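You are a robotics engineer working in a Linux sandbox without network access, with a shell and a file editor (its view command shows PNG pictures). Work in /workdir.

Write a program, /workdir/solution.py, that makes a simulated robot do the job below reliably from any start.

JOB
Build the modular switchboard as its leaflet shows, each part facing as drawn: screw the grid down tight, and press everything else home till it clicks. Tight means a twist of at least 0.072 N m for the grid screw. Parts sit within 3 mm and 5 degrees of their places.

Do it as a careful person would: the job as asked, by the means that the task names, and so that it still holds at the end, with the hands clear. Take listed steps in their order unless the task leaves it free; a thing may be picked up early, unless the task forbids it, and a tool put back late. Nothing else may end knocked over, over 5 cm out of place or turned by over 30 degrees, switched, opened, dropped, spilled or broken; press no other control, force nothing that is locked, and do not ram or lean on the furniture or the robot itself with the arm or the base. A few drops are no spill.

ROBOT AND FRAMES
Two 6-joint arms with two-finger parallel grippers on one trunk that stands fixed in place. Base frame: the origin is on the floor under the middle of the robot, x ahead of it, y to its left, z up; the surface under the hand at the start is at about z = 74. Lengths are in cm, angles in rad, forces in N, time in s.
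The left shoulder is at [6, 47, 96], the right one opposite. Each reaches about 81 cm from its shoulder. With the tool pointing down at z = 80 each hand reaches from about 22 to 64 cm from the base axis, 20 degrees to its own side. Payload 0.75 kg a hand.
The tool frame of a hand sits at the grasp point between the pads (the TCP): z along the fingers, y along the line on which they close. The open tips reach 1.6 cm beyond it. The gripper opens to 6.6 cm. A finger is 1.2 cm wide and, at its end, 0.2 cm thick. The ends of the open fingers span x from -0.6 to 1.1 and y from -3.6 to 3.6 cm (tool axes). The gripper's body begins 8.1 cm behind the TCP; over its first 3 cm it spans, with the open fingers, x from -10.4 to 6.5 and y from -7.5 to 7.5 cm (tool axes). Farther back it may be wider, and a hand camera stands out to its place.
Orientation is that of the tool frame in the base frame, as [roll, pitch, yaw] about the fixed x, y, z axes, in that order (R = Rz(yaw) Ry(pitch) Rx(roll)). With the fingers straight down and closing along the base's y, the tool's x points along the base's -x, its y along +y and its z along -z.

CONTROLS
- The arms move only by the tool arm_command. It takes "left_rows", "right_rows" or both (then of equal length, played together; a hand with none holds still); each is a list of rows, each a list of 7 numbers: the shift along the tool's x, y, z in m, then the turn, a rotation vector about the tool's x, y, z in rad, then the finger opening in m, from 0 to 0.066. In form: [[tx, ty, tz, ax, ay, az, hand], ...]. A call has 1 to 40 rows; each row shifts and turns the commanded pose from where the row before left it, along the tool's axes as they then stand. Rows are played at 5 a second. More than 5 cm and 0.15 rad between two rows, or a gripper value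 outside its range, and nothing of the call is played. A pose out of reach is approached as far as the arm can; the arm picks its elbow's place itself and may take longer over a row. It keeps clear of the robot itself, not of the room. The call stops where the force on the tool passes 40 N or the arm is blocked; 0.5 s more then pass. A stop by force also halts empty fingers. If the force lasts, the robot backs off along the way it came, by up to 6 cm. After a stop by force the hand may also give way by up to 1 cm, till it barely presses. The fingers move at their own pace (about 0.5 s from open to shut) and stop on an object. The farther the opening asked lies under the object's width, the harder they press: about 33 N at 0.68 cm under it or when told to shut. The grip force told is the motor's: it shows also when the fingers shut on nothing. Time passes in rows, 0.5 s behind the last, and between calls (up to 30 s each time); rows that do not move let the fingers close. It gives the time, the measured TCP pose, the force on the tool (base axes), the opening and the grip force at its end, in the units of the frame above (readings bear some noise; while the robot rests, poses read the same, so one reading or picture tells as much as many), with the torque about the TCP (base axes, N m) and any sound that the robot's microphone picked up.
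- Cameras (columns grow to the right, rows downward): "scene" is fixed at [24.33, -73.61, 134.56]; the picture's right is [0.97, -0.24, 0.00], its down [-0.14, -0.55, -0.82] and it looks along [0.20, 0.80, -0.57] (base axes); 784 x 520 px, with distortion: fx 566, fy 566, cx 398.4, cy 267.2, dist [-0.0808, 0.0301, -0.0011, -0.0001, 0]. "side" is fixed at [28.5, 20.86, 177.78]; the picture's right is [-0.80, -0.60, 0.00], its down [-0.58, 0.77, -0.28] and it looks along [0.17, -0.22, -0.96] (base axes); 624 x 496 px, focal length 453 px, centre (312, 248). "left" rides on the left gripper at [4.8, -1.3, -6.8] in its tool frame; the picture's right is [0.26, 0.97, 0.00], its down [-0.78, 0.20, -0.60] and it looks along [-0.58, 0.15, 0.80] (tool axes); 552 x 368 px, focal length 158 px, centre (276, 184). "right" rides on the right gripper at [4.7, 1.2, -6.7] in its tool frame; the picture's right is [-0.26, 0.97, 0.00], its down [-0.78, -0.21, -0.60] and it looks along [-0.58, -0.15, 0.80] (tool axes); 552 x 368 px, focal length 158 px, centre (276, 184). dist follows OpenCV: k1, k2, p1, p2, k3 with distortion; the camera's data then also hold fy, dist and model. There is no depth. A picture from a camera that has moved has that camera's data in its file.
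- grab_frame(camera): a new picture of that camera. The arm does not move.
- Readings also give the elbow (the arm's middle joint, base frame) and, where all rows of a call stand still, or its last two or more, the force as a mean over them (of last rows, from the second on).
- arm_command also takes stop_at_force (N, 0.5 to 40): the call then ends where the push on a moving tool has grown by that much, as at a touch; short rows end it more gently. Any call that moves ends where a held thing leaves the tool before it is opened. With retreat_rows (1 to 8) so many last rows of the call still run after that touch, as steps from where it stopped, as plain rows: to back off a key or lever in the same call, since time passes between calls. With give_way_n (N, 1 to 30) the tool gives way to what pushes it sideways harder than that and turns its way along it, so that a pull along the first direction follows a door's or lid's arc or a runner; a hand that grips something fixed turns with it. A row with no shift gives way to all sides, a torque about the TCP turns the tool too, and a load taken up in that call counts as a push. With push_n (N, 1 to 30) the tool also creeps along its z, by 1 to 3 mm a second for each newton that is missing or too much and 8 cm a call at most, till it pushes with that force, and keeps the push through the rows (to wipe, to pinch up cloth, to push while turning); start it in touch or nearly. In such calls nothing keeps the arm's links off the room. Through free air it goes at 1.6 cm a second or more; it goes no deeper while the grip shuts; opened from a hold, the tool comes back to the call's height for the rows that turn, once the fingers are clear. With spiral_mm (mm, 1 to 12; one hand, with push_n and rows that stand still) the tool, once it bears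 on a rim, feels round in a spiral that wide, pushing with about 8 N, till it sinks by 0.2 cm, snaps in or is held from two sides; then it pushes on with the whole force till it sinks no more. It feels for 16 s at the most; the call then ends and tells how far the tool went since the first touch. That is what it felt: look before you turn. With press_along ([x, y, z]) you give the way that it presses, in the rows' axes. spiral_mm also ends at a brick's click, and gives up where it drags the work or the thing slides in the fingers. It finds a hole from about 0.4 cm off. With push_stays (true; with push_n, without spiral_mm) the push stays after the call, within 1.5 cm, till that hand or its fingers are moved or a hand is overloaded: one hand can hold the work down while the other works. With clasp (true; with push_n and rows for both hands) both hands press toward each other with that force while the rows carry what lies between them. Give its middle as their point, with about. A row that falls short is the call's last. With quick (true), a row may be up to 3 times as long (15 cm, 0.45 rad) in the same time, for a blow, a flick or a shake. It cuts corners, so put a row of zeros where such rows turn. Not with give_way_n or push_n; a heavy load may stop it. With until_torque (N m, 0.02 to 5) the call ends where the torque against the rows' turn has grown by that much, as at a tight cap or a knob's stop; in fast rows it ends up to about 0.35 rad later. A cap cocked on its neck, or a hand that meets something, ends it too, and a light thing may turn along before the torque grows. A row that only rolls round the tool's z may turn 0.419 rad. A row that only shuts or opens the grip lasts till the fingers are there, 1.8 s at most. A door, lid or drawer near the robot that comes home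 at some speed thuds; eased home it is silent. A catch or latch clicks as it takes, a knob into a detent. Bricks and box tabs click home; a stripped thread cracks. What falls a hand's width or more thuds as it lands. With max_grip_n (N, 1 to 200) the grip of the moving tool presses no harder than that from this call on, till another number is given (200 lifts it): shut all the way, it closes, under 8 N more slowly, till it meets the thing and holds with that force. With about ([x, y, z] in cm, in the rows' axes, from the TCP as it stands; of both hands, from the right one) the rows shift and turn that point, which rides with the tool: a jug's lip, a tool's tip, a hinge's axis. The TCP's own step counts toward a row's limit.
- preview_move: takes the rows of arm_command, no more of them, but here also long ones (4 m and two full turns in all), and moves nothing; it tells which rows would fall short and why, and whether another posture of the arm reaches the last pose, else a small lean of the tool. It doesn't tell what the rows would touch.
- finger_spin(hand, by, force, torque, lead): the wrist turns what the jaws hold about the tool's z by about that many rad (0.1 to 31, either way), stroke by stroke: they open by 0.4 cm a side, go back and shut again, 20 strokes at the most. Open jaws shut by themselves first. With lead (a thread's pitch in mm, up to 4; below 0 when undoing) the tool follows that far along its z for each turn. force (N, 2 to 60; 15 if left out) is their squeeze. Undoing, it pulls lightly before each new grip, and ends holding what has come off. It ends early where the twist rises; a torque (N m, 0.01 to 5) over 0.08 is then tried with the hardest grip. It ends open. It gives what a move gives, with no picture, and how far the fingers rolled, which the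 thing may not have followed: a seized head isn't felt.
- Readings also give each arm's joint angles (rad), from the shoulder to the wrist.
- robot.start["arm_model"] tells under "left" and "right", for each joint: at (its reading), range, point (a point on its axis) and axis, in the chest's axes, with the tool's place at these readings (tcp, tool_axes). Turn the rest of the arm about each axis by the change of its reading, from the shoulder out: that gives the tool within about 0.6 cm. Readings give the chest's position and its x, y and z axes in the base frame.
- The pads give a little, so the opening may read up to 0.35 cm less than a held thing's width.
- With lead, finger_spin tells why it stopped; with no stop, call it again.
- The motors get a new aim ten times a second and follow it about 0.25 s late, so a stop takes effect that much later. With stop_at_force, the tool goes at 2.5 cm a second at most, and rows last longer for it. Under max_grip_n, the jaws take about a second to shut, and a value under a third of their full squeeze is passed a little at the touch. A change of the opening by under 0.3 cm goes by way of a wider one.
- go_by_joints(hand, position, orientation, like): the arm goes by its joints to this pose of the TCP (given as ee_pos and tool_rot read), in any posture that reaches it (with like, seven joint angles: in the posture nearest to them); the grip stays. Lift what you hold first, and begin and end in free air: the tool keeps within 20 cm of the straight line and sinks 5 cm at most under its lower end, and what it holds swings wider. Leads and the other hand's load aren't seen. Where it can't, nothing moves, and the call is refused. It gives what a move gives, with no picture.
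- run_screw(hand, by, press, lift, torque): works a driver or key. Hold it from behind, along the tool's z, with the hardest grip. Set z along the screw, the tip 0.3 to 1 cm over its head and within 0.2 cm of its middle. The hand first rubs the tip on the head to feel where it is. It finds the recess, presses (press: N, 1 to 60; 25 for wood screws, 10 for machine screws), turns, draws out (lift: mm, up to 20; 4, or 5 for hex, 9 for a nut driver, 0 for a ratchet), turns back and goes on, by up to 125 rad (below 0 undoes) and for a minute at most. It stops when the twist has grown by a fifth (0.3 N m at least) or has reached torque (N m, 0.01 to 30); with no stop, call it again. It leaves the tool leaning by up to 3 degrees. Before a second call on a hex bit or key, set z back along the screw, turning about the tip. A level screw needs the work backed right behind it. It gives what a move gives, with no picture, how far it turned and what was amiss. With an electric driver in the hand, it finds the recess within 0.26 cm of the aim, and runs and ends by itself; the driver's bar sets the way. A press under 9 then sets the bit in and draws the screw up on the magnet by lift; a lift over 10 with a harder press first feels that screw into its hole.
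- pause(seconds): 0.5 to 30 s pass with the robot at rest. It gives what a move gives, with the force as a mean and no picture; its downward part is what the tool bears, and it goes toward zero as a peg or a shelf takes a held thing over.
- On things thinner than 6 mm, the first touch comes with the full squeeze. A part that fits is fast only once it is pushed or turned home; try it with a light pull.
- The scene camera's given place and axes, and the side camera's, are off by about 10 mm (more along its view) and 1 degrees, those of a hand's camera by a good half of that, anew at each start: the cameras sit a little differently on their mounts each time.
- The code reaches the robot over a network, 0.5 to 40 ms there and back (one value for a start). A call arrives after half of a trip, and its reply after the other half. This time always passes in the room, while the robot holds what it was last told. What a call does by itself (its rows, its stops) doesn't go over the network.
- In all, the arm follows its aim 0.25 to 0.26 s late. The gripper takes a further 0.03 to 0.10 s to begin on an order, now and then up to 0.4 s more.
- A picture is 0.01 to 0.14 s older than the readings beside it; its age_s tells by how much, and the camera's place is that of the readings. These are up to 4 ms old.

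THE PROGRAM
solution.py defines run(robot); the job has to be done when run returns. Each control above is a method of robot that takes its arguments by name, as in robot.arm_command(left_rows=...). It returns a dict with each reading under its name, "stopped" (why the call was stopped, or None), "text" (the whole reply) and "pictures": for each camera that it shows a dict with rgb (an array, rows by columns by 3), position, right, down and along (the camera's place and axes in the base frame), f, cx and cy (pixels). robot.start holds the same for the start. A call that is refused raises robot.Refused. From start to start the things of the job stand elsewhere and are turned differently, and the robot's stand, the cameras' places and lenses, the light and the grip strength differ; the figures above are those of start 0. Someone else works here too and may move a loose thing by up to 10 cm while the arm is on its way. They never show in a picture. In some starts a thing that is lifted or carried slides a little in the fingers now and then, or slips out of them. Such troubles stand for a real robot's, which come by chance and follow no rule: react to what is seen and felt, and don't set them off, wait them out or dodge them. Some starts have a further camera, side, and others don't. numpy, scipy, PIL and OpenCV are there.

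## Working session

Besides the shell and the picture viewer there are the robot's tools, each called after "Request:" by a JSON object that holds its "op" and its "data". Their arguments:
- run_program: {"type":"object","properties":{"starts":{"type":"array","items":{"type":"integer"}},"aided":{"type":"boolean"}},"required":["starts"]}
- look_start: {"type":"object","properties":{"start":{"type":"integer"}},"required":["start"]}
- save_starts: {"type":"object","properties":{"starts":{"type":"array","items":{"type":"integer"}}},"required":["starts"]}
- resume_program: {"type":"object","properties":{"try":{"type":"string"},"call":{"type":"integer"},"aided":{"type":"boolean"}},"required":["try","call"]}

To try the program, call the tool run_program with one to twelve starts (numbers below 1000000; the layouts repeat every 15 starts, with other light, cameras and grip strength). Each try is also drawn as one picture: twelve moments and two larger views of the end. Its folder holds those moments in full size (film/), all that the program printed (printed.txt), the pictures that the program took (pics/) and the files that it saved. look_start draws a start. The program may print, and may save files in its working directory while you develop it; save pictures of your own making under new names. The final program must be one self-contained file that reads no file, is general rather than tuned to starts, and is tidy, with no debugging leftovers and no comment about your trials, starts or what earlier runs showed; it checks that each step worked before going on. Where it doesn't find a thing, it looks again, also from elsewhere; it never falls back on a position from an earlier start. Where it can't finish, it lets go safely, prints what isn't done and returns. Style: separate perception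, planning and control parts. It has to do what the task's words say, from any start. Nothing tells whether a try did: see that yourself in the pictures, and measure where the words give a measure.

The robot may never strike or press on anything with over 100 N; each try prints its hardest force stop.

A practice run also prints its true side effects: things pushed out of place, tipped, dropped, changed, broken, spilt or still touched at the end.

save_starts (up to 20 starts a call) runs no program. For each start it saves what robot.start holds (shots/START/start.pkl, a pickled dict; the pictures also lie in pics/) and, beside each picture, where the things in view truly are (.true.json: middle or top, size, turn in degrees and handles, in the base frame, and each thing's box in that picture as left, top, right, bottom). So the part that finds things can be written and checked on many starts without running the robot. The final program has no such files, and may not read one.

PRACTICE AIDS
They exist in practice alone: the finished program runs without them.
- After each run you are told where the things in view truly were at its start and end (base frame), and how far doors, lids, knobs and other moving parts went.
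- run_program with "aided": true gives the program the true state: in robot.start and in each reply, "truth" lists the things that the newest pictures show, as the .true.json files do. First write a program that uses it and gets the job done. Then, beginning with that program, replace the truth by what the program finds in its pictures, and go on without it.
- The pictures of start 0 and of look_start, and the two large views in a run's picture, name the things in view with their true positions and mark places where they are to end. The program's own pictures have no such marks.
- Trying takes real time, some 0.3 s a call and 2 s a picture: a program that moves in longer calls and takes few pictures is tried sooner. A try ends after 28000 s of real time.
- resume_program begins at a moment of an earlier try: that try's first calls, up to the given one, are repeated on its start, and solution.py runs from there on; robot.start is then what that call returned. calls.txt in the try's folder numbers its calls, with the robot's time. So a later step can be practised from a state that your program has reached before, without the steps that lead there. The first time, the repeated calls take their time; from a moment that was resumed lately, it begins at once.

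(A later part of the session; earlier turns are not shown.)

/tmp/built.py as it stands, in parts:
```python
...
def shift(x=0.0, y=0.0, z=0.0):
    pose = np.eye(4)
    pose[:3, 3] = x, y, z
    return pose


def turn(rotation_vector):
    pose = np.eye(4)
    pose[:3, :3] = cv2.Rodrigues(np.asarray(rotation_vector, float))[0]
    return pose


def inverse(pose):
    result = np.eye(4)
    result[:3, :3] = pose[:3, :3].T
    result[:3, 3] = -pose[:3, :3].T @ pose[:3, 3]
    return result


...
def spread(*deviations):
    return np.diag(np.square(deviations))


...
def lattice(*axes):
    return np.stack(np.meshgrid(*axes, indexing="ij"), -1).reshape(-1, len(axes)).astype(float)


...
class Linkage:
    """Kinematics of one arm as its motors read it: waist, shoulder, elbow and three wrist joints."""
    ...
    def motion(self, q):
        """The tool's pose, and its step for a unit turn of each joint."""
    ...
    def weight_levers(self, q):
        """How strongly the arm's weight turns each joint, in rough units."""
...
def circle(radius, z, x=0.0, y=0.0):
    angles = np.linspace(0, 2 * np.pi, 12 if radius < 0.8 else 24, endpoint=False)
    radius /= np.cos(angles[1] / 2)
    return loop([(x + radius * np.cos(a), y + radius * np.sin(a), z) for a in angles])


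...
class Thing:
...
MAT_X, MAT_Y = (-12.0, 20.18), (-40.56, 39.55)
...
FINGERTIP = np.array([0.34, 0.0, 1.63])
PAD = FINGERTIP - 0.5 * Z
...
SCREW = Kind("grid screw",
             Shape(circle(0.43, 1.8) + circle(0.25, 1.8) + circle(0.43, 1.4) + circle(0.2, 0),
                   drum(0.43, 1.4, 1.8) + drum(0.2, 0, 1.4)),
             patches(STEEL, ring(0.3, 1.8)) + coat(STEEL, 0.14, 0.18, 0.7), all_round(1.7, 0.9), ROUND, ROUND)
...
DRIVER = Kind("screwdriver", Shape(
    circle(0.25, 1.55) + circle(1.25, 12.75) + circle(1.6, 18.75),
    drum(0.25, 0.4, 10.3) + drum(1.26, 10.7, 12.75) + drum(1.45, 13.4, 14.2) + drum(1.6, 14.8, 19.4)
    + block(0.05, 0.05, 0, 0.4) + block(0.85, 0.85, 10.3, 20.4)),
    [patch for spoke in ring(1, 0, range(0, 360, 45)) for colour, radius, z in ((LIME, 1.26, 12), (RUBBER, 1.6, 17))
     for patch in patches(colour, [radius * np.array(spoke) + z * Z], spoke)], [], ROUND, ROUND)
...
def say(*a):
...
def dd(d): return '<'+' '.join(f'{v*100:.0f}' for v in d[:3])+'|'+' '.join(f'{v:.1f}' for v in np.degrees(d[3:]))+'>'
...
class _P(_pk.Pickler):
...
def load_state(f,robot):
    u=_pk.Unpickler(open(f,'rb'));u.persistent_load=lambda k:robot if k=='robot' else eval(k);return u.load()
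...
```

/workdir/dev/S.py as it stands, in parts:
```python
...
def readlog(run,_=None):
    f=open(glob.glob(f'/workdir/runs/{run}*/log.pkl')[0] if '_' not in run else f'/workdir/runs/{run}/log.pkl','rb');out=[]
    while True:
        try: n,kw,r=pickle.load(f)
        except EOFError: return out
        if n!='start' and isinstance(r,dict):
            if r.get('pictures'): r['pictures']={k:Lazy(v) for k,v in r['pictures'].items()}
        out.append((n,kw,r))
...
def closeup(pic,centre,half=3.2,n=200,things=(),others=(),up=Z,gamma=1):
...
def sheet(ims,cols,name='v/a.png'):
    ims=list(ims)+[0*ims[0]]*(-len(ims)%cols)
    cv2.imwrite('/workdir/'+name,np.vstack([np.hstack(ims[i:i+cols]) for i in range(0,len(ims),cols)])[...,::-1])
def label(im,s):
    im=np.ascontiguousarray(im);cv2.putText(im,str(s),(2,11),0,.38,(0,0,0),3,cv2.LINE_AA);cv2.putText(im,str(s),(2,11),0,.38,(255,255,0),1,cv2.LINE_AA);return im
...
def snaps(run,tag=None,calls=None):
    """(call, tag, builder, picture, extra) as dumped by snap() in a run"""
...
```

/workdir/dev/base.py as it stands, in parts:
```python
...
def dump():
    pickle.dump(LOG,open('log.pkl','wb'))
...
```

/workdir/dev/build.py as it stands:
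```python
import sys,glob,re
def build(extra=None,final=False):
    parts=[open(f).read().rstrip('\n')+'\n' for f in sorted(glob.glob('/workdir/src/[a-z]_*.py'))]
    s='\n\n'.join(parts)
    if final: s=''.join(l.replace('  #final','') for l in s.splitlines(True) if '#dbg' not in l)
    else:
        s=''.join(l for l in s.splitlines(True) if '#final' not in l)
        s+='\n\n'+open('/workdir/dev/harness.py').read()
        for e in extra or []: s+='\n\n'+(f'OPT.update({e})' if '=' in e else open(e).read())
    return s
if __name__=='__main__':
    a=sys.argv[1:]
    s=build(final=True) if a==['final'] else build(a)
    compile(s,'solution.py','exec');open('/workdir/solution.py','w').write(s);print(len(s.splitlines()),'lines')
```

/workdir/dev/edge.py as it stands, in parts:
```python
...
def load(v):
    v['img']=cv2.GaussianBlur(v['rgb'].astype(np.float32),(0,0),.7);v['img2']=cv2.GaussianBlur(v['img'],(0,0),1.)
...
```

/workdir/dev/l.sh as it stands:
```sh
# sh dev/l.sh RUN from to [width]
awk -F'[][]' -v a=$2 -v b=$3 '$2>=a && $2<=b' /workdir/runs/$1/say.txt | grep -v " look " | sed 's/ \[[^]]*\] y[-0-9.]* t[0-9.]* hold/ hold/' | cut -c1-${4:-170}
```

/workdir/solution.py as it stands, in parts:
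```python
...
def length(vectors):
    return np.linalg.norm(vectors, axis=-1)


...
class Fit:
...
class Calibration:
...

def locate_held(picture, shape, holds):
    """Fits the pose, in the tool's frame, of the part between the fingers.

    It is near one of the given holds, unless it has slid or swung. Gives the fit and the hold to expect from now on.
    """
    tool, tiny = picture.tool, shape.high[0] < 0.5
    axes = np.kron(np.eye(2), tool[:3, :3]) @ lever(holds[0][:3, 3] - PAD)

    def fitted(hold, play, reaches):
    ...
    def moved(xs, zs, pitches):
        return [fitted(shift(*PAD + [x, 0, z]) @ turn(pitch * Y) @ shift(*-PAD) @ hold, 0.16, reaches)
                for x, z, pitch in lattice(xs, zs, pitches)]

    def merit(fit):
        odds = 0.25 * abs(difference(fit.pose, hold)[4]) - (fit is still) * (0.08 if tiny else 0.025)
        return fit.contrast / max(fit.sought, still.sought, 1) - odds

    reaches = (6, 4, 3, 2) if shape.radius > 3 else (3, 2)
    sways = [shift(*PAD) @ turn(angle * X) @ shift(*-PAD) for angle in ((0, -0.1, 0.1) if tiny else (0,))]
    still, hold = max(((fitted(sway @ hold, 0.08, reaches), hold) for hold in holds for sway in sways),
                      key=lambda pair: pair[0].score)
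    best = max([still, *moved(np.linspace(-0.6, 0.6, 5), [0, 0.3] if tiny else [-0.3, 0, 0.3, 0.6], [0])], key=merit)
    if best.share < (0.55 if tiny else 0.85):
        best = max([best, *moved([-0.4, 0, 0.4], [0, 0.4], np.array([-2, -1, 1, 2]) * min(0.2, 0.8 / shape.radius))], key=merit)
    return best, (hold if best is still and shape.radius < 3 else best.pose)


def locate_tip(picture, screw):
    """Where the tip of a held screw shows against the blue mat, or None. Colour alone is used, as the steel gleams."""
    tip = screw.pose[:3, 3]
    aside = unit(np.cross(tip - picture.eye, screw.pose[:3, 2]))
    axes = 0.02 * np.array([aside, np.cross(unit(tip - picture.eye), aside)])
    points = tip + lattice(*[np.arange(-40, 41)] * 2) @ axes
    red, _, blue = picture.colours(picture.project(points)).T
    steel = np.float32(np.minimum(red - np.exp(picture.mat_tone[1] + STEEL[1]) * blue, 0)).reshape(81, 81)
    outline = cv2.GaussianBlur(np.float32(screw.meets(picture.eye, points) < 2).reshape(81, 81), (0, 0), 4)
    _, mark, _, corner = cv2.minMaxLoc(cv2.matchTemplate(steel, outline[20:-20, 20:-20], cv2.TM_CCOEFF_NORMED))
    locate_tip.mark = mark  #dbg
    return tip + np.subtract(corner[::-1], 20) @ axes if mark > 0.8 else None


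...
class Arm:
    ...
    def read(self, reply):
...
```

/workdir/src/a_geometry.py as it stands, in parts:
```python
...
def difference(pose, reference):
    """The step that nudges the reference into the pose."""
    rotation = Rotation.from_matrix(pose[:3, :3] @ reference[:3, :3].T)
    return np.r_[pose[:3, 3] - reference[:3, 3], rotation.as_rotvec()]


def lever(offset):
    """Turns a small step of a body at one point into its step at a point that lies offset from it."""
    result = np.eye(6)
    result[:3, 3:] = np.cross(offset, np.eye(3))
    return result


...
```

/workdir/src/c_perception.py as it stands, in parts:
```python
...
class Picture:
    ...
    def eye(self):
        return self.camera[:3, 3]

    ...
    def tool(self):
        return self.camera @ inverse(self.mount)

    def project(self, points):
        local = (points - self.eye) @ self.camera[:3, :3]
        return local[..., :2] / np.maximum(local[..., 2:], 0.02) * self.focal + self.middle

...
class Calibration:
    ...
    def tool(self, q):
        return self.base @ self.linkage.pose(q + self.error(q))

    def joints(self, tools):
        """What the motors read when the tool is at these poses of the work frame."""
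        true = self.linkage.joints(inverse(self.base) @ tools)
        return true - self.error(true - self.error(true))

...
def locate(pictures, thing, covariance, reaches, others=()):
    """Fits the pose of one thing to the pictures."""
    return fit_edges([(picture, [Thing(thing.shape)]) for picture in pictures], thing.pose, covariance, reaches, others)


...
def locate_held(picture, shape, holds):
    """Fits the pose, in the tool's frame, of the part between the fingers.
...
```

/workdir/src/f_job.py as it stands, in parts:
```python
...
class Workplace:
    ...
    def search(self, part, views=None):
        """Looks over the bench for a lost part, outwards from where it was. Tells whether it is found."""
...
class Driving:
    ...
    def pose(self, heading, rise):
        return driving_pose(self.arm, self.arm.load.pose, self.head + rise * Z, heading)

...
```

```bash
cd /workdir && sed -n '/^class Linkage/,$p' src/a_geometry.py | grep -v '^$' | head -62
```

```text
class Linkage:
    """Kinematics of one arm as its motors read it: waist, shoulder, elbow and three wrist joints."""
    def __init__(self, start, side):
        model = start["arm_model"][side]
        points = np.array(model["point"])
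        self.sense = np.sign(model["axis"][0][2])
        self.shoulder = points[1] + start["chest position"]
        upper = points[3] - points[1]
        self.upper = length(upper)
        self.crank = np.arctan2(length(upper[:2]), upper[2]) - model["at"][1]
        self.fore = length(points[5] - points[3])
        self.hand = length(model["tcp"] - points[5])
        self.low, self.high = np.delete(model["range"], 2, axis=0).T
        self.span = self.upper + self.fore
        self.posture = 1  # 1 while the wrist is bent down from the forearm's line, -1 while it is bent up
    def motion(self, q):
        """The tool's pose, and its step for a unit turn of each joint."""
        s = self.sense
        chain = ((s * Z, q[0], 0), (Y, q[1] + self.crank, self.upper), (Y, q[2] - self.crank, self.fore),
                 (s * Z, q[3], 0), (Y, q[4], 0), (s * Z, q[5], self.hand))
        pose, axes, points = shift(*self.shoulder), [], []
        for axis, angle, link in chain:
            axes.append(pose[:3, :3] @ axis)
            points.append(pose[:3, 3])
            pose = pose @ turn(angle * axis) @ shift(z=link)
        return pose, np.hstack([np.cross(axes, pose[:3, 3] - points), axes]).T
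    def pose(self, q):
        return self.motion(q)[0]
    def wrist(self, poses):
        """The wrist's middle as seen from the shoulder."""
        return poses[..., :3, 3] - poses[..., :3, 2] * self.hand - self.shoulder
    def joints(self, poses):
        """Joint angles for one pose or an array of poses, elbow up."""
        wrist = self.wrist(poses)
        heading = np.arctan2(wrist[..., 1], wrist[..., 0])
        cosine = (length(wrist) ** 2 - self.upper ** 2 - self.fore ** 2) / (2 * self.upper * self.fore)
        bend = np.arccos(np.clip(cosine, -1, 1))
        lean = (np.arctan2(length(wrist[..., :2]), wrist[..., 2])
                - np.arctan2(self.fore * np.sin(bend), self.upper + self.fore * np.cos(bend)))
        slope = lean + bend
        along = np.stack([np.cos(heading) * np.sin(slope), np.sin(heading) * np.sin(slope), np.cos(slope)], -1)
        across = np.stack([-np.sin(heading), np.cos(heading), 0 * heading], -1)
        m = np.stack([np.cross(across, along), across, along], -2) @ poses[..., :3, :3]
        s, p = self.sense, self.posture
        return np.stack([s * heading, lean - self.crank, bend + self.crank,
                         s * np.arctan2(p * m[..., 1, 2], p * m[..., 0, 2]), p * np.arccos(np.clip(m[..., 2, 2], -1, 1)),
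                         s * np.arctan2(p * m[..., 2, 1], -p * m[..., 2, 0])], -1)
    def weight_levers(self, q):
        """How strongly the arm's weight turns each joint, in rough units."""
        upper, fore, roll, pitch = q[..., 1] + self.crank, q[..., 1] + q[..., 2], q[..., 3], q[..., 4]
        hand = np.sin(fore) * np.cos(pitch) + np.cos(fore) * np.sin(pitch) * np.cos(roll)
        elbow = np.sin(fore) + 0.2 * hand
        return np.stack([0 * fore, 1.3 * np.sin(upper) + elbow, elbow, -np.sin(fore) * np.sin(pitch) * np.sin(roll),
                         np.cos(fore) * np.sin(pitch) + np.sin(fore) * np.cos(pitch) * np.cos(roll), 0 * fore], -1)
```

```bash
cd /workdir && cat > dev/t34.py <<'E'
from dev.S import *
for run in ('064_start60','064_start74','064_start63'):
  LG=readlog(run);st=LG[0][2];K={s:Linkage(st,s) for s in ('left','right')};D={s:[] for s in K}
  for i,(n,kw,r) in enumerate(LG):
    if n=='go_by_joints' and not isinstance(r,str):
        s=kw['hand'];pose=shift(*r[s+'_ee_pos']);pose[:3,:3]=Rotation.from_euler('xyz',r[s+'_tool_rot']).as_matrix();K[s].posture=-1 if r[s+'_joint angles'][5]<0 else 1
        q=K[s].joints(pose);J=K[s].motion(q)[1];tau=-J.T@np.r_[np.array(r[s+'_contact_force'])/100,r[s+'_ft_torque']]
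        D[s].append([tau,np.delete(kw['like'],2)-q,K[s].weight_levers(q)])
  for s in K:
    d=np.array(D[s]);o=[]
    for j in range(6):
        A=np.c_[d[:,1,j],d[:,2,j],np.ones(len(d))];c=np.linalg.lstsq(A,d[:,0,j],rcond=None)[0];o.append('%.0f(%.2f/%.2f)'%(c[0],(d[:,0,j]-A@c).std(),d[:,0,j].std()))
    print(run,s,*o)
E
python3 -m dev.t34; sh dev/l.sh 064_start74 165 230 140 | grep -v confirm;  sh dev/l.sh 064_start64 185 330 150 | grep -E "green|at |FAIL" | head -12
```

```text
064_start60 left 12(0.75/0.75) 38(1.07/1.21) 124(1.12/1.45) 5(0.17/0.19) -47(1.22/1.24) 1(0.03/0.03)
064_start60 right 44(0.52/0.52) 17(0.98/1.02) 146(1.23/1.76) 4(0.13/0.14) -83(1.36/1.43) 1(0.03/0.03)
064_start74 left 3(0.50/0.50) 107(2.28/2.79) 157(1.30/1.83) 4(0.12/0.13) 33(1.13/1.21) 4(0.03/0.04)
064_start74 right 10(0.50/0.50) 16(0.70/0.73) 118(1.18/1.50) 5(0.13/0.13) -83(1.16/1.22) 2(0.03/0.03)
064_start63 left 78(0.49/0.91) 198(2.59/5.95) 203(1.74/3.27) 32(0.22/0.29) 33(1.26/1.29) 4(0.04/0.04)
064_start63 right 45(0.38/0.39) 31(1.03/1.13) 144(1.13/1.50) 5(0.11/0.11) -12(1.12/1.13) 4(0.04/0.04)
[173] at <-5 0 0|-0.0 0.2 -0.1> [0.9 0.8 -2.2]
[176] held 120 148 <-29 -9 22|0.6 -0.6 0.2> w 1.68
[179] align 1.8 0.15 <-14 -0 -17|0.4 0.7 0.2> box 243 261 hold 128 148 <1 -2 -2|0.8 0.4 0.5> 0.29
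[180] align 1.22 0.16 <-4 6 64|1.0 0.8 0.1> box 257 272 hold 129 149 <0 -1 -1|0.3 0.4 0.3> 0.3
[185] align 1.22 0.13 <-13 -10 -13|0.2 0.6 -0.0> box 238 259 hold 127 149 <2 -0 -2|0.2 0.5 0.2> 0.3
[189] align 1.22 0.07 <-7 -3 -5|0.3 0.3 -0.0> box 242 260 hold 125 149 <-0 -0 -1|0.1 0.5 0.1> 0.3
[191] lower 0.1 <13 2 45|0.3 -0.2 -0.2> [-5. -6.4 5.6]
[192] lower 0.05 <18 16 47|0.4 -0.4 0.2> [-2.8 -4.3 3.7]
[193] push <40 43 37|0.9 -0.9 0.4> [-5.6 -6.1 10.8]
[197] offset [(85, 129), (82, 130), (86, 134)] <2 5 21|0.0 0.3 0.2>
[206] press 10 <45 -49 1|-1.3 -1.0 0.3> [-2.1 3.7 12.3]
[209] offset [(24, 91), (27, 90), (18, 90)] <-3 -3 3|0.2 -0.1 -0.1>
[209] lost green earth bar [-3. 0. 0.66] y0.0 t0.0
[209] FAILURE the green earth bar does not sit in its place
[228] identify green earth bar [-1.33 0.31 0.71] y2.4 t0.1 [(0.99, '[-1.34 0.3 0.74] y2.6 t0.1'), (0.98, '[-1.34 0.3 0.73] y2.6 t0.2')]
[228] found green earth bar [-1.34 0.3 0.74] y2.6 t0.1 0.0
[228] PLAN green earth bar [-1.34 0.3 0.74] y2.6 t0.1 left 1.89 True tool [-1.45 2.84 2.67] y92.6 t0.1 [-3. 2.54 2.69] y90.0 t0.0
[191] at <-1 -5 -11|-0.0 0.0 -0.1> [4.5 5.2 -2.9]
[207] SEAT 2 fit the green earth bar call 206 t 311.2
[207] PLAN green earth bar [18.54 -30.43 0.02] y-1.3 t0.1 right 17.4 [-1.6 -38. 0. ] y-90.0 t0.0 tool [18.31 -32.28 1.94] y88.7 t10.0 [-3.46 -38. 1.93
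[210] confirm green earth bar 0.97 <-11 11 -0|-0.0 -0.0 0.0> 0.0
[213] confirm green earth bar 0.94 <-4 -1 1|0.2 -0.0 0.0> 0.0
[217] at <10 4 62|0.3 -0.3 -0.2> [-20.2 -7.4 20.9]
[217] lost green earth bar [18.39 -30.33 0.03] y-1.2 t0.1
[217] FAILURE something keeps the hand from the green earth bar
[236] identify green earth bar [18.6 -30.34 0.02] y-0.8 t0.2 [(0.74, '[18.87 -30.49 -0.02] y-1.2 t0.3'), (0.86, '[19.27 -30.22 1.65] y49.4 t79.9')]
[236] found green earth bar [19.27 -30.22 1.65] y49.4 t79.9 0.0
[236] PLAN green earth bar [19.27 -30.22 1.65] y49.4 t79.9 right 36.63 [13.4 -17.82 3.5 ] y180.0 t90.0 tool [18.7 -33.92 3.21] y-86.0 t26.1 [12.69 -18
[240] confirm green earth bar 0.64 <13 -4 2|5.3 3.4 -2.7> 0.0
```

```bash
cd /workdir && cat > dev/t34.py <<'E'
from dev.S import *
from scipy.optimize import least_squares
D=[]
for run in ('064_start60','064_start61','064_start68','057_start45','057_start57','057_start54','057_start59'):
  LG=readlog(run);last=st=LG[0][2];K={s:Linkage(st,s) for s in ('left','right')}
  def P(r,s):
        pose=shift(*r[s+'_ee_pos']);pose[:3,:3]=Rotation.from_euler('xyz',r[s+'_tool_rot']).as_matrix();return pose
  for i,(n,kw,r) in enumerate(LG):
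    if n=='grab_frame' or isinstance(r,str): continue
    if 'push_n' in kw and 'spiral_mm' not in kw and len(list(kw.values())[0])==10:
        s=list(kw)[0][:-5];a,b=P(last,s),P(r,s);J=K[s].motion(K[s].joints(b))[1];J=lever(b[:3,:3]@FINGERTIP)@J
        D.append((J,difference(b@shift(*FINGERTIP),a@shift(*FINGERTIP)),np.array(r[s+'_contact_force']),kw['push_n'],np.degrees(np.arccos(-b[2,2]))))
    last=r
print(len(D),[(f,np.mean([d[2][2] for d in D if abs(d[3]-f)<.3]).round(1)) for f in (7,10,11.2,11.9,17.5)])
A=np.concatenate([J[3:]*(J[:3].T@F/100) for J,d,F,*_ in D]);y=np.concatenate([d[1][3:] for d in D])
c=np.linalg.lstsq(A[:,:5],y,rcond=None)[0];print(1/c,np.degrees(y.std()),np.degrees((y-A[:,:5]@c).std()))
for J,d,F,f,t in D[::7]:
    C=(J/np.array([400,400,400,150,300,150]))@J[:3].T/100
    print(f,round(t),F,dd(d),dd(C@F),dd(C@(F*Z)))
E
python3 -m dev.t34; grep -n "^def lever" -A5 src/a_geometry.py; python3 -m dev.show 1 064_start64:213 064_start74:189 
```

```text
92 [(7, np.float64(9.0)), (10, np.float64(11.2)), (11.2, np.float64(11.9)), (11.9, np.float64(13.3)), (17.5, np.float64(18.2))]
[ 337.18  476.42 -789.18   80.73  542.63] 0.3684010391752592 0.2047166580572967
7 22 [-7.7  6.5  8.9] <16 -19 -6|-0.2 -0.6 -0.2> <8 1 63|-0.1 -0.3 0.1> <36 -27 114|-0.8 -1.1 -0.1>
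11.9 26 [-4.   4.3 12.4] <16 -20 -13|-0.7 -0.4 0.3> <23 -33 131|-1.0 -0.8 0.0> <40 -48 161|-1.4 -1.2 0.1>
16.0 32 [-4.9  5.6 17. ] <40 -40 -3|-1.5 -0.7 0.5> <43 -43 195|-1.5 -1.2 0.1> <61 -64 234|-1.9 -1.7 0.2>
11.200000000000001 42 [-7.7 -5.7 12.3] <19 18 -4|1.0 -0.2 -0.2> <9 36 129|0.9 -0.6 0.2> <47 44 179|1.4 -1.3 -0.2>
11.9 5 [-2.1  5.1 14.1] <5 -9 -18|-0.3 -0.1 0.2> <30 -26 115|-0.9 -0.7 0.1> <35 -53 139|-1.5 -1.0 0.0>
7 33 [-0.3 -0.7  8.2] <-2 1 -0|0.0 0.1 -0.0> <26 -33 116|-0.8 -1.0 -0.2> <31 -25 115|-0.8 -1.0 -0.1>
10 32 [-7.2  7.3 11.9] <6 -7 1|-0.2 -0.1 0.1> <12 -20 111|-0.7 -0.5 -0.1> <41 -44 162|-1.4 -1.2 0.2>
7 2 [-2.3  2.3  7.6] <2 -0 -9|-0.1 -0.1 -0.0> <7 -13 44|-0.4 -0.3 -0.0> <20 -24 58|-0.6 -0.5 0.0>
11.200000000000001 2 [-2.1  0.4 12.3] <4 1 -7|-0.2 -0.1 0.1> <23 -37 98|-0.9 -0.8 -0.0> <37 -35 105|-0.9 -1.0 0.0>
11.200000000000001 1 [ 1.5  0.  14. ] <-1 -3 -14|-0.3 -0.3 -0.2> <50 -37 87|-0.9 -1.1 0.0> <40 -37 82|-0.9 -1.0 0.0>
11.9 2 [-2.   3.2 11.8] <-3 -6 -33|-0.2 -0.1 0.2> <21 -24 84|-0.7 -0.6 0.0> <30 -40 100|-1.1 -0.8 0.0>
11.200000000000001 3 [-7.   7.4 12.8] <16 -8 -3|-0.1 -0.2 0.2> <6 -5 76|-0.3 -0.3 -0.0> <37 -39 120|-1.1 -1.0 0.0>
11.200000000000001 2 [-1.6  1.6 11. ] <2 2 -35|-0.1 -0.1 -0.1> <21 -25 67|-0.7 -0.6 0.0> <31 -34 77|-0.9 -0.8 0.0>
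10 16 [-8.7  9.  11.6] <19 -18 -11|-0.7 -0.1 0.2> <-4 -10 74|-0.3 -0.1 -0.1> <37 -44 136|-1.2 -1.0 0.1>
62:def lever(offset):
63-    """Turns a small step of a body at one point into its step at a point that lies offset from it."""
64-    result = np.eye(6)
65-    result[:3, 3:] = np.cross(offset, np.eye(3))
66-    return result
67-
```

View /workdir/v/a.png

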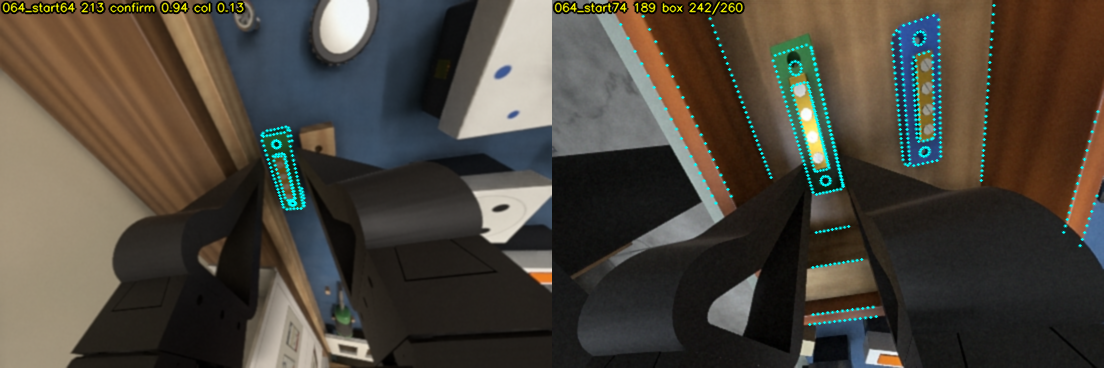

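```bash
cd /workdir && sed -n 70,146p src/c_perception.py | grep -v '^$'; sed -n '/^def colour_miss/,/^def rocker/p' src/c_perception.py | grep -v '^$'; cat > dev/t35.py <<'E'
from dev.S import *
ims=[]
for i,t,J,p,x in snaps('064_start64','confirm',[210,213,240]):
    for L in ([((MAT_X[1],-60,z),(MAT_X[1],-10,z)) for z in (0,2)]+[((21,-60,z),(21,-10,z)) for z in (2,4.5)],):
        im=np.ascontiguousarray(p.raw.copy())
        for (a,b),c in zip(L,[(255,0,0),(0,255,0),(0,255,255),(255,255,0)]):
            for v in p.project(np.linspace(a,b,100)): 
                if abs(v).max()<1000: cv2.circle(im,tuple(np.round(v).astype(int)),1,c,-1)
        ims.append(im[:,40:440])
sheet(ims,3)
E
python3 -m dev.t35
```

```text
@dataclass
class Fit:
    pose: np.ndarray
    information: np.ndarray
    sought: int
    found: int
    contrast: float  # like found, but faint edges such as wood grain count for little
    @property
    def share(self):
        return self.found / max(self.sought, 1)
    @property
    def score(self):
        return self.contrast / (self.sought + 3)
def edge_points(picture, thing, others, spacing=6.0):
    """Points along the edges of the thing that the picture should show, and the edges' normals in it."""
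    edges = apply(thing.pose, thing.shape.outline(apply(inverse(thing.pose), picture.eye)))
    along = edges[:, 1] - edges[:, 0]
    sight = edges.mean(1) - picture.eye
    counts = np.minimum(length(np.cross(along, sight)) / length(sight) ** 2 * picture.focal / spacing + 0.85, 60)
    index = np.repeat(np.arange(len(edges)), counts.astype(int))
    fractions = (np.arange(len(index)) - np.searchsorted(index, index) + 0.8) / (counts.astype(int)[index] + 0.6)
    points = edges[index, 0] + fractions[:, None] * along[index]
    pixels = picture.project(points)
    tangents = unit(picture.project(points + 1e-3 * along[index]) - pixels)
    keep = picture.shows(points) & (length(points - picture.eye) < 55)
    keep[keep] = ~picture.blocked(points[keep], [thing, *others])
    return points[keep], tangents[keep, ::-1] * [-1, 1]
def nearest_edges(picture, pixels, normals, reach):
    """Where the colour changes most within reach of the pixels, along the normals, and by how much."""
    steps = np.arange(-reach - 1.5, reach + 1.6, 0.5)
    sideways = np.array([-2, -0.7, 0.7, 2])[:, None, None, None] * (normals[:, ::-1] * [-1, 1])[:, None]
    profile = picture.colours(pixels[:, None] + steps[:, None] * normals[:, None] + sideways).mean(0)
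    change = length(profile[:, 2:] - profile[:, :-2])
    before, at, after, steps = change[:, :-2], change[:, 1:-1], change[:, 2:], steps[2:-2]
    score = ((at >= before) & (at > after)) * np.sqrt(at) * np.exp(-0.5 * (steps / (0.6 * reach)) ** 2)
    best = np.arange(len(pixels)), score.argmax(1)
    bend = np.minimum(before[best] - 2 * at[best] + after[best], -1e-6)
    offsets = steps[best[1]] + np.clip(0.25 * (before[best] - after[best]) / bend, -0.5, 0.5)
    return pixels + offsets[:, None] * normals, at[best] * (score[best] > 0)
def fit_edges(sights, pose, covariance, reaches, others=()):
    """Moves a pose, within its covariance, till the edges of the things that ride on it match the pictures.
    Each sight is a picture with these things, placed relative to the pose; the others may hide them.
    """
    guess, stiffness = pose, np.linalg.inv(covariance)
    for reach in reaches:
        local, planes, depths, strengths = [], [], [], []
        for picture, things in sights:
            placed = [Thing(thing.shape, pose @ thing.pose) for thing in things]
            for thing in placed:
                points, normals = edge_points(picture, thing, [t for t in (*placed, *others) if t is not thing])
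                pixels, strength = nearest_edges(picture, picture.project(points), normals, reach)
                view = inverse(picture.camera)[:3]
                planes.append(np.c_[normals * picture.focal, ((picture.middle - pixels) * normals).sum(1)] @ view)
                depths.append(np.tile(view[2], (len(points), 1)))
                local.append(apply(inverse(pose), points))
                strengths.append(strength)
        local, planes, depths, strengths = map(np.concatenate, (local, planes, depths, strengths))
        for scale in np.maximum(reach * 0.5 ** np.arange(5), 0.2 * reach + 0.2):
            points = apply(pose, local)
            depth = np.maximum((points * depths[:, :3]).sum(1) + depths[:, 3], 0.1)
            misses = ((points * planes[:, :3]).sum(1) + planes[:, 3]) / depth
            slopes = np.c_[planes[:, :3], np.cross(points - pose[:3, 3], planes[:, :3])] / depth[:, None]
            weights = np.minimum(strengths / 8, 1) ** 2 / (1 + (misses / scale) ** 2) ** 2 / max(1, scale) ** 2
            information = slopes.T @ (slopes * weights[:, None])
            pull = slopes.T @ (weights * misses) + stiffness @ difference(pose, guess)
            pose = nudged(pose, -np.linalg.solve(information + stiffness, pull))
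    contrast = strengths / (strengths + 10) @ np.exp(-0.5 * (misses / 0.8) ** 2)
    return Fit(pose, information, len(misses), int(((abs(misses) < 1) & (strengths > 3)).sum()), contrast)
def colour_miss(pictures, part, others):
    """How badly the colours of the part's patches match the pictures, from 0 to 1."""
    spots = np.array(part.kind.patches)
    points, normals = apply(part.pose, spots[:, :3]), spots[:, 3:6] @ part.pose[:3, :3].T
    upright = 1 - np.maximum(normals[:, 2:], 0)
    expected, tolerance = spots[:, 6:9] - upright * [0.9, 0, 0], spots[:, 9:] + upright * [0.3, 0.1, 0.02]
    misses, weights = np.zeros(len(spots)), np.zeros(len(spots))
    for picture in pictures:
        sight = picture.eye - points
        weight = picture.shows(points) * np.maximum((unit(sight) * normals).sum(1) - 0.3, 0) * (20 / length(sight)) ** 3
        weight *= ~picture.blocked(points + 0.05 * normals, [part, *others])
        errors = picture.tones(points) - picture.mat_tone - expected
        hand_shadow = np.interp(length(sight).mean(), [9, 18], [0.9, 0.1])
        errors[:, 0] -= np.clip(weight @ errors[:, 0] / (weight.sum() + 1e-9), -hand_shadow, 0.1)
        squares = ((errors / tolerance) ** 2).sum(1)
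        misses, weights = misses + weight * squares / (squares + 4), weights + weight
    counts = np.minimum(weights, 0.5 * weights.max()) * (1 - 0.7 * upright[:, 0])
    return float(counts @ (misses / (weights + 1e-9)) / counts.sum()) if counts.any() else 1.0
def rocker_evidence(pictures, part, others):
```

View /workdir/v/a.png

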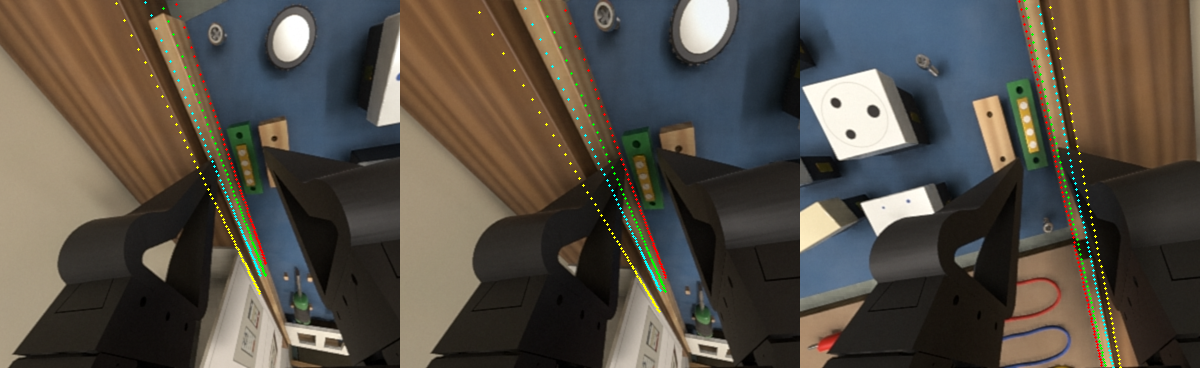

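```bash
cd /workdir && grep -h "found green" runs/057_start49/say.txt | head -2; grep -h "found green" runs/064_start64/say.txt | head -1; grep -c "no hand can take" runs/0[456]*/say.txt | grep -v ":0"; cat > /tmp/a.py <<'E'
import json,glob
for n in range(15):
    T={}
    for f in glob.glob(f'shots/{n}/pics/*.true.json'):
        j=json.load(open(f));j=j if isinstance(j,list) else j.get('things',j)
        for t in j: T[(t['name'],tuple(t.get('centre',t.get('middle',[0,0,0]))))]=t
    bx={0:(50.2,2),8:(50.2,2),1:(40.2,2),3:(45.2,2),14:(45.2,2),6:(40.2,-3),10:(40.2,-3),7:(40.2,17),11:(45.2,17),12:(40.2,12)}.get(n,(40.2,7))
    print(n,[(k[0][:10],round(k[1][0]-bx[0],1),round(k[1][1]-bx[1],1),k[1][2]) for k in T if (k[1][0]-bx[0]>17.3 or k[1][0]-bx[0]<-12) and k[1][2]<79 and abs(k[1][1]-bx[1])<43])
E
python3 - < /tmp/a.py | tr -d "'"
```

```text
[135] found green earth bar [18.53 -30.3 0.03] y-1.0 t0.3 0.96 0.0
[135] found green earth bar [18.54 -30.43 0.02] y-1.3 t0.1 0.85 0.0
runs/051_start14/say.txt:4
runs/051_start3/say.txt:5
runs/051_start9/say.txt:3
runs/057_start49/say.txt:8
runs/057_start53/say.txt:7
runs/057_start56/say.txt:6
runs/057_start58/say.txt:7
runs/061_start3/say.txt:1
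runs/061_start4/say.txt:1
runs/064_start62/say.txt:1
runs/064_start64/say.txt:5
runs/064_start71/say.txt:1
0 [(grid screw, -14.0, -11.9, 74.9)]
1 [(white rock, -13.5, -8.2, 75.7)]
2 []
3 []
4 [(green eart, 18.4, -30.3, 75.9), (grid screw, 17.9, -39.1, 76.1)]
5 [(white rock, -13.3, -10.1, 75.7)]
6 []
7 []
8 [(grid screw, 18.2, -29.6, 76.1), (grey bell , -13.5, -11.2, 75.7)]
9 []
10 []
11 []
12 [(white rock, -13.8, -6.3, 75.7)]
13 []
14 [(red power , -13.4, -32.6, 75.7)]
```

```bash
cd /workdir && cat > dev/t36.py <<'E'
from dev.S import *
out=[];n=0
for d in sorted(glob.glob('runs/057_*')+glob.glob('runs/064_*')):
    run=d[5:];calls=[]
    for l in open(d+'/say.txt'):
        m=__import__('re').search(r'^\[(\d+)\].*(?:held|hold) (\d+) (\d+) <(\S+) (\S+) (\S+)\|\S+ (\S+)',l)
        if m and int(m[3])>60:
            n+=1
            if np.hypot(int(m[4]),int(m[6]))>20 or abs(float(m[7]))>4: calls.append(int(m[1]))
    for i,t,J,p,x in snaps(run,'hold',calls[:8]):
        A=J.arm
        if A.load.kind in (SCREW,DRIVER): continue
        p.rgb=np.uint8(np.clip(p.rgb+.5,0,255));out.append((run,i,A.load.kind,A.holds,A.purchase,p))
import dev.S as M
with open('/tmp/jumps.pkl','wb') as f: M._P(f).dump(out)
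print(n,len(out))
E
python3 -m dev.t36; cat > dev/t37.py <<'E'
from dev.S import *
import sys
ims=[]
for run,i,k,holds,pur,p in load_state('/tmp/jumps.pkl',None):
    if not __import__('re').search(sys.argv[1],k.name): continue
    p.rgb=np.float32(p.rgb);f,h=locate_held(p,k.shape,holds);s=Thing(k.shape,p.tool@f.pose)
    ims.append(label(closeup(p,s.middle,4.2,200,[s],up=p.tool[:3,0]*-1),f'{run[-2:]}:{i} {f.share:.2f} '+dd(difference(f.pose,holds[0])).split('|')[0]))
sheet(ims[:21],7);print(len(ims))
E
python3 -m dev.t37 bar
```

```text
1167 39
13
```

View /workdir/v/a.png

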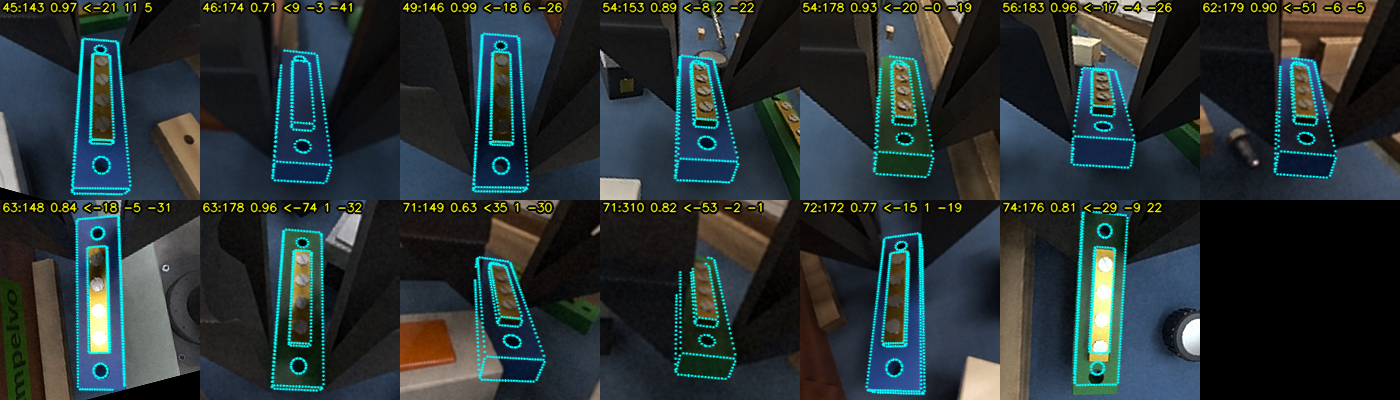

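```bash
cd /workdir && cat > /tmp/a.py <<'E'
from dev.S import *
import time
for run,i,k,holds,pur,p in load_state('/tmp/jumps.pkl',None):
    p.rgb=np.float32(p.rgb);t=time.time();f,h=locate_held(p,k.shape,holds);t=time.time()-t
    if f.share>.88: continue
    tool=p.tool;axes=np.kron(np.eye(2),tool[:3,:3])@lever(holds[0][:3,3]-PAD);R=[]
    for x,z,a,b in lattice([-.6,-.3,0,.3,.6],[-.7,-.3,0,.3],[-.2,-.1,0,.1,.2],[0]):
        g=locate([p],Thing(k.shape,tool@shift(*PAD+[x,0,z])@turn(a*Y)@shift(*-PAD)@holds[-1]),axes@spread(.2,.08,.2,.06,.07,.06)@axes.T,(6,4,3,2));R.append(g)
    g=max(R,key=lambda g:g.contrast/max(g.sought,f.sought))
    print(run[-2:],i,k.name[:9],'%.2f %.2f'%(f.share,f.score),dd(difference(f.pose,holds[-1])),'->','%.2f %.2f'%(g.share,g.score),dd(difference(inverse(tool)@g.pose,holds[-1])),'%.1fs'%t)
E
python3 - < /tmp/a.py; sh dev/l.sh 064_start74 160 173 190
```

```text
46 174 blue neut 0.71 0.35 <9 -3 -41|0.3 -1.2 0.4> -> 0.70 0.36 <27 -2 -64|0.8 -0.1 0.7> 0.3s
57 1633 regulator 0.81 0.46 <-8 -1 26|-0.0 0.2 0.0> -> 0.84 0.48 <-21 -3 43|0.1 -0.8 -0.0> 0.1s
57 1636 regulator 0.84 0.52 <-16 -3 22|0.0 -0.9 0.1> -> 0.88 0.53 <-19 -6 27|0.4 -1.4 0.1> 0.1s
59 1330 white roc 0.75 0.47 <22 0 -9|0.2 0.8 -0.9> -> 0.70 0.48 <31 3 -23|-0.7 1.3 -1.8> 0.3s
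60 1240 amber ind 0.67 0.42 <2 -0 -2|-0.1 0.1 -0.0> -> 0.77 0.46 <23 -5 -15|0.3 3.1 -1.3> 0.3s
60 1343 amber ind 0.72 0.46 <17 -9 -30|0.1 0.5 -0.9> -> 0.75 0.47 <19 -9 -32|-0.1 0.7 -0.9> 0.3s
60 1356 amber ind 0.86 0.53 <14 -8 -18|0.3 1.0 -1.0> -> 0.86 0.54 <15 -12 -19|1.0 1.1 -1.2> 0.1s
60 1384 amber ind 0.78 0.49 <-3 9 30|-0.3 1.1 1.1> -> 0.75 0.49 <-1 12 26|-0.8 1.2 1.1> 0.3s
60 1622 white roc 0.87 0.58 <-18 -1 7|0.1 -3.1 -0.2> -> 0.92 0.61 <-22 -6 -8|2.9 -6.6 1.6> 0.1s
63 148 blue neut 0.84 0.59 <-18 -5 -31|0.7 -0.4 -0.6> -> 0.87 0.63 <-18 -7 -31|1.4 -0.2 -1.2> 0.3s
63 1101 amber ind 0.86 0.67 <-16 -3 -20|0.3 -0.4 0.1> -> 0.86 0.67 <-18 -3 -16|0.4 -0.6 0.2> 0.1s
63 1127 amber ind 0.74 0.51 <1 -3 -2|0.3 0.2 -0.4> -> 0.90 0.60 <59 -4 9|0.3 11.2 -0.6> 0.3s
68 1227 white roc 0.81 0.60 <26 2 -28|0.2 3.4 0.1> -> 0.84 0.63 <36 -3 -11|0.6 8.4 -0.1> 0.3s
68 1231 white roc 0.84 0.64 <41 -1 -12|-0.1 12.3 -0.1> -> 0.84 0.64 <42 -1 -12|-0.5 12.4 -0.4> 0.3s
68 1528 white roc 0.84 0.60 <11 -4 -32|0.5 2.4 -0.4> -> 0.88 0.66 <39 -9 -34|2.9 9.2 1.2> 0.3s
68 1617 white roc 0.80 0.64 <-23 3 9|-0.2 -3.9 0.4> -> 0.77 0.64 <-24 4 9|-0.4 -4.3 0.5> 0.3s
68 1710 white roc 0.85 0.61 <31 1 -41|-0.2 8.2 0.3> -> 0.96 0.65 <33 -0 -44|0.5 9.2 0.2> 0.1s
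71 149 blue neut 0.63 0.35 <36 1 -30|22.8 0.6 39.3> -> 0.45 0.25 <-42 3 -63|-1.9 -9.2 1.5> 0.3s
71 222 white roc 0.83 0.54 <51 -1 -5|0.4 -0.1 0.1> -> 0.80 0.54 <53 -1 -8|0.7 0.2 0.2> 0.3s
71 310 green ear 0.82 0.38 <-53 -2 -1|-0.1 -0.4 0.4> -> 0.88 0.39 <-63 -6 11|-0.9 -0.9 0.5> 0.2s
72 172 blue neut 0.77 0.46 <-15 1 -19|-0.0 0.4 -0.2> -> 0.78 0.46 <-16 0 -22|-0.0 0.3 -0.2> 0.3s
74 176 green ear 0.81 0.56 <-29 -9 22|0.6 -0.6 0.2> -> 0.81 0.58 <6 -9 26|1.4 2.1 1.1> 0.3s
[160] ! w 1.68 heard: snap
[160] push <1 15 -1|0.5 0.0 0.3> [-2.7 -3.6 12.9]
[164] offset [(90, 90), (77, 91), (33, 84)] <1 0 7|0.3 -0.1 -0.4>
[164] SEAT 2 fit the green earth bar call 163 t 242.3
[164] PLAN green earth bar [17.1 -20.49 0.03] y0.0 t0.1 right 14.1 True tool [17.1 -23.36 1.8 ] y-90.0 t17.9 [-3. -2.87 2.53] y-90.0 t18.0
[168] confirm green earth bar 1.05 <-9 -2 2|0.0 0.2 -0.1> 0.0
[171] confirm green earth bar 0.97 <0 -2 3|0.1 0.2 -0.2> 0.0
[173] at <-5 0 0|-0.0 0.2 -0.1> [0.9 0.8 -2.2]
```

```bash
cd /workdir && cat > /tmp/a.py <<'E'
from dev.S import *
ims=[]
for run,i,k,holds,pur,p in load_state('/tmp/jumps.pkl',None):
    if (run[-2:],i)!=('74',176): continue
    p.rgb=np.float32(p.rgb);tool=p.tool;axes=np.kron(np.eye(2),tool[:3,:3])@lever(holds[0][:3,3]-PAD)
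    s=Thing(k.shape,tool@holds[0]);ims.append(closeup(p,s.middle,4.6,300,[s],up=-tool[:3,0]));c=s.middle
    for pl,re,x in ((.08,(6,4,3,2),0),(.16,(6,4,3,2),.3),(.16,(3,2,2),.3),(.3,(8,6,4,3,2),0)):
        g=locate([p],Thing(k.shape,tool@shift(x)@holds[0]),axes@spread(pl,.04,pl,.02,.3*pl,.02)@axes.T,re)
        print(g.found,g.sought,round(g.score,2),dd(difference(inverse(tool)@g.pose,holds[0])));ims.append(closeup(p,c,4.6,300,[Thing(k.shape,g.pose)],up=-tool[:3,0]))
sheet([m[:,80:220] for m in ims],5)
E
python3 - < /tmp/a.py
```

```text
116 153 0.51 <3 -3 -4|0.1 0.4 0.4>
111 149 0.54 <12 -7 25|0.7 -3.0 -0.0>
93 152 0.46 <31 0 11|-1.0 -0.3 -0.1>
119 155 0.52 <3 -3 -17|0.4 -0.5 0.5>
```

View /workdir/v/a.png

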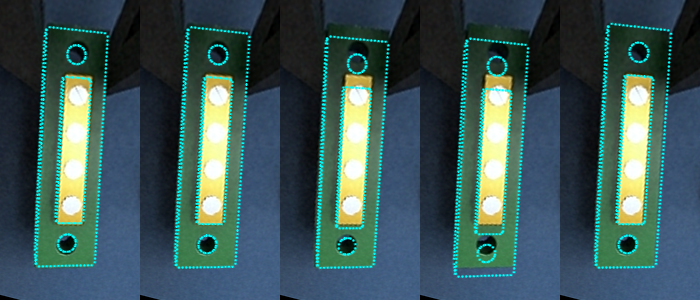

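```bash
cd /workdir && cp solution.py /tmp/old_solution.py && cat > /tmp/a.py <<'E'
from dev.ed import sub
sub('c','''    contrast: float  # like found, but faint edges such as wood grain count for little
''','''    contrast: float  # like found, but faint edges such as wood grain count for little
    levels: np.ndarray  # sought and contrast again, of the edges that run level in the picture
''')
sub('c','''        local, planes, depths, strengths = [], [], [], []
''','''        local, planes, depths, strengths, level = [], [], [], [], []
''')
sub('c','''                strengths.append(strength)
        local, planes, depths, strengths = map(np.concatenate, (local, planes, depths, strengths))
''','''                strengths.append(strength)
                level.append(normals[:, 1] ** 2)
        local, planes, depths, strengths, level = map(np.concatenate, (local, planes, depths, strengths, level))
''')
sub('c','''    contrast = strengths / (strengths + 10) @ np.exp(-0.5 * (misses / 0.8) ** 2)
    return Fit(pose, information, len(misses), int(((abs(misses) < 1) & (strengths > 3)).sum()), contrast)
''','''    found = int(((abs(misses) < 1) & (strengths > 3)).sum())
    contrasts = strengths / (strengths + 10) * np.exp(-0.5 * (misses / 0.8) ** 2)
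    return Fit(pose, information, len(misses), found, contrasts.sum(), np.array([level.sum(), level @ contrasts]))
''')
sub('c','''        return fit.contrast / max(fit.sought, still.sought, 1) - odds
''','''        telling = fit.levels[1] / max(fit.levels[0], still.levels[0], 1)  # a slide goes up or down in the picture
        return (fit.contrast / max(fit.sought, still.sought, 1) + telling) / 2 - odds
''')
sub('c','''    if best.share < (0.55 if tiny else 0.85):
        best = max([best, *moved([-0.4, 0, 0.4], [0, 0.4], np.array([-2, -1, 1, 2]) * min(0.2, 0.8 / shape.radius))], key=merit)
''','''    if best.share < (0.55 if tiny else 0.92):
        swings = np.array([-4, -3, -2, -1, 1, 2, 3, 4]) * min(0.12, 0.5 / shape.radius)
        best = max([best, *moved([0], [-0.3, 0], swings), *moved([-0.4, 0.4], [0, 0.4], swings[[1, 3, 4, 6]])], key=merit)
''')
E
python3 - < /tmp/a.py; grep -n "Fit(" src/*.py; python3 dev/build.py; cat > /tmp/a.py <<'E'
from dev.S import *
import dev.S as M,re,time
src=open('/tmp/old_solution.py').read();G=dict(vars(M));exec(src[src.index('def locate_held'):src.index('def locate_tip')],G);old=G['locate_held'];n=0;t0=time.time();ims=[]
for d in sorted(glob.glob('runs/064_*'))+['runs/057_start57','runs/057_start59']:
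    run=d[5:]
    for i,t,J,p,x in snaps(run,'hold'):
        A=J.arm;k=A.load.kind
        if k is SCREW or A.width<.2 or (i%3 and (run[-2:],i) not in (('74',176),('63',1127),('68',1227),('60',1240),('68',1528))): continue
        a=old(p,k.shape,A.holds)[0];b=locate_held(p,k.shape,A.holds)[0];n+=1
        if length(difference(a.pose,b.pose)[:3])>.12:
            print(run[-2:],i,k.name[:9],'%.2f'%a.share,dd(difference(a.pose,A.holds[-1])),'-> %.2f'%b.share,dd(difference(b.pose,A.holds[-1])))
            for f in (a,b):
                s=Thing(k.shape,p.tool@f.pose);ims.append(label(closeup(p,Thing(k.shape,p.tool@a.pose).middle,4.2,170,[s],up=p.tool[:3,0]*-1),f'{run[-2:]}:{i}'))
print(n,time.time()-t0);sheet(ims[:32],8)
E
python3 - < /tmp/a.py
```

```text
src/c_perception.py:149:    return Fit(pose, information, len(misses), found, contrasts.sum(), np.array([level.sum(), level @ contrasts]))
3134 lines
60 1356 amber ind 0.86 <14 -8 -18|0.4 1.0 -1.0> -> 0.75 <2 -2 -3|-0.1 0.2 -0.5>
60 1545 white roc 0.85 <-1 -1 -2|0.3 0.1 0.1> -> 0.85 <9 -1 -14|0.7 0.6 0.1>
60 1548 white roc 0.86 <7 -1 -3|0.4 0.9 0.2> -> 0.83 <17 0 -15|0.3 1.6 0.1>
63 1127 amber ind 0.91 <59 -4 9|0.3 11.2 -0.5> -> 0.71 <2 -3 -2|0.3 0.2 -0.4>
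63 1464 amber ind 0.74 <-3 0 1|0.3 -0.4 0.3> -> 0.80 <-5 -4 -18|0.1 -1.6 -0.4>
63 1467 amber ind 0.87 <-3 -3 6|0.3 -0.5 -0.4> -> 0.85 <-4 -5 -18|0.3 -1.7 -0.4>
68 675 screwdriv 0.80 <24 3 -73|-0.0 0.9 0.2> -> 0.84 <3 5 -37|-0.1 -0.4 0.2>
68 1074 screwdriv 0.89 <-76 -29 138|0.3 -4.9 -0.8> -> 0.91 <-90 -27 154|0.1 -5.8 -0.8>
68 1371 white roc 0.85 <3 1 -10|-0.3 1.2 0.0> -> 0.81 <3 -0 -26|0.3 -0.4 -0.1>
74 176 green ear 0.81 <-29 -9 22|0.6 -0.6 0.2> -> 0.74 <3 -3 -18|0.5 -0.7 0.5>
74 180 green ear 0.87 <0 -1 -1|0.3 0.4 0.3> -> 0.76 <31 3 -35|0.8 -0.1 0.6>
74 189 green ear 0.84 <-0 -0 -1|0.1 0.5 0.1> -> 0.82 <29 3 -32|0.5 -0.5 0.3>
59 1206 red power 0.86 <7 1 -3|-0.3 0.8 -0.2> -> 0.86 <17 -0 -19|-0.3 1.3 -0.4>
59 1365 white roc 0.79 <-0 -1 0|0.1 -0.1 0.1> -> 0.94 <14 1 -9|-0.2 2.8 -0.2>
269 137.63264656066895
```

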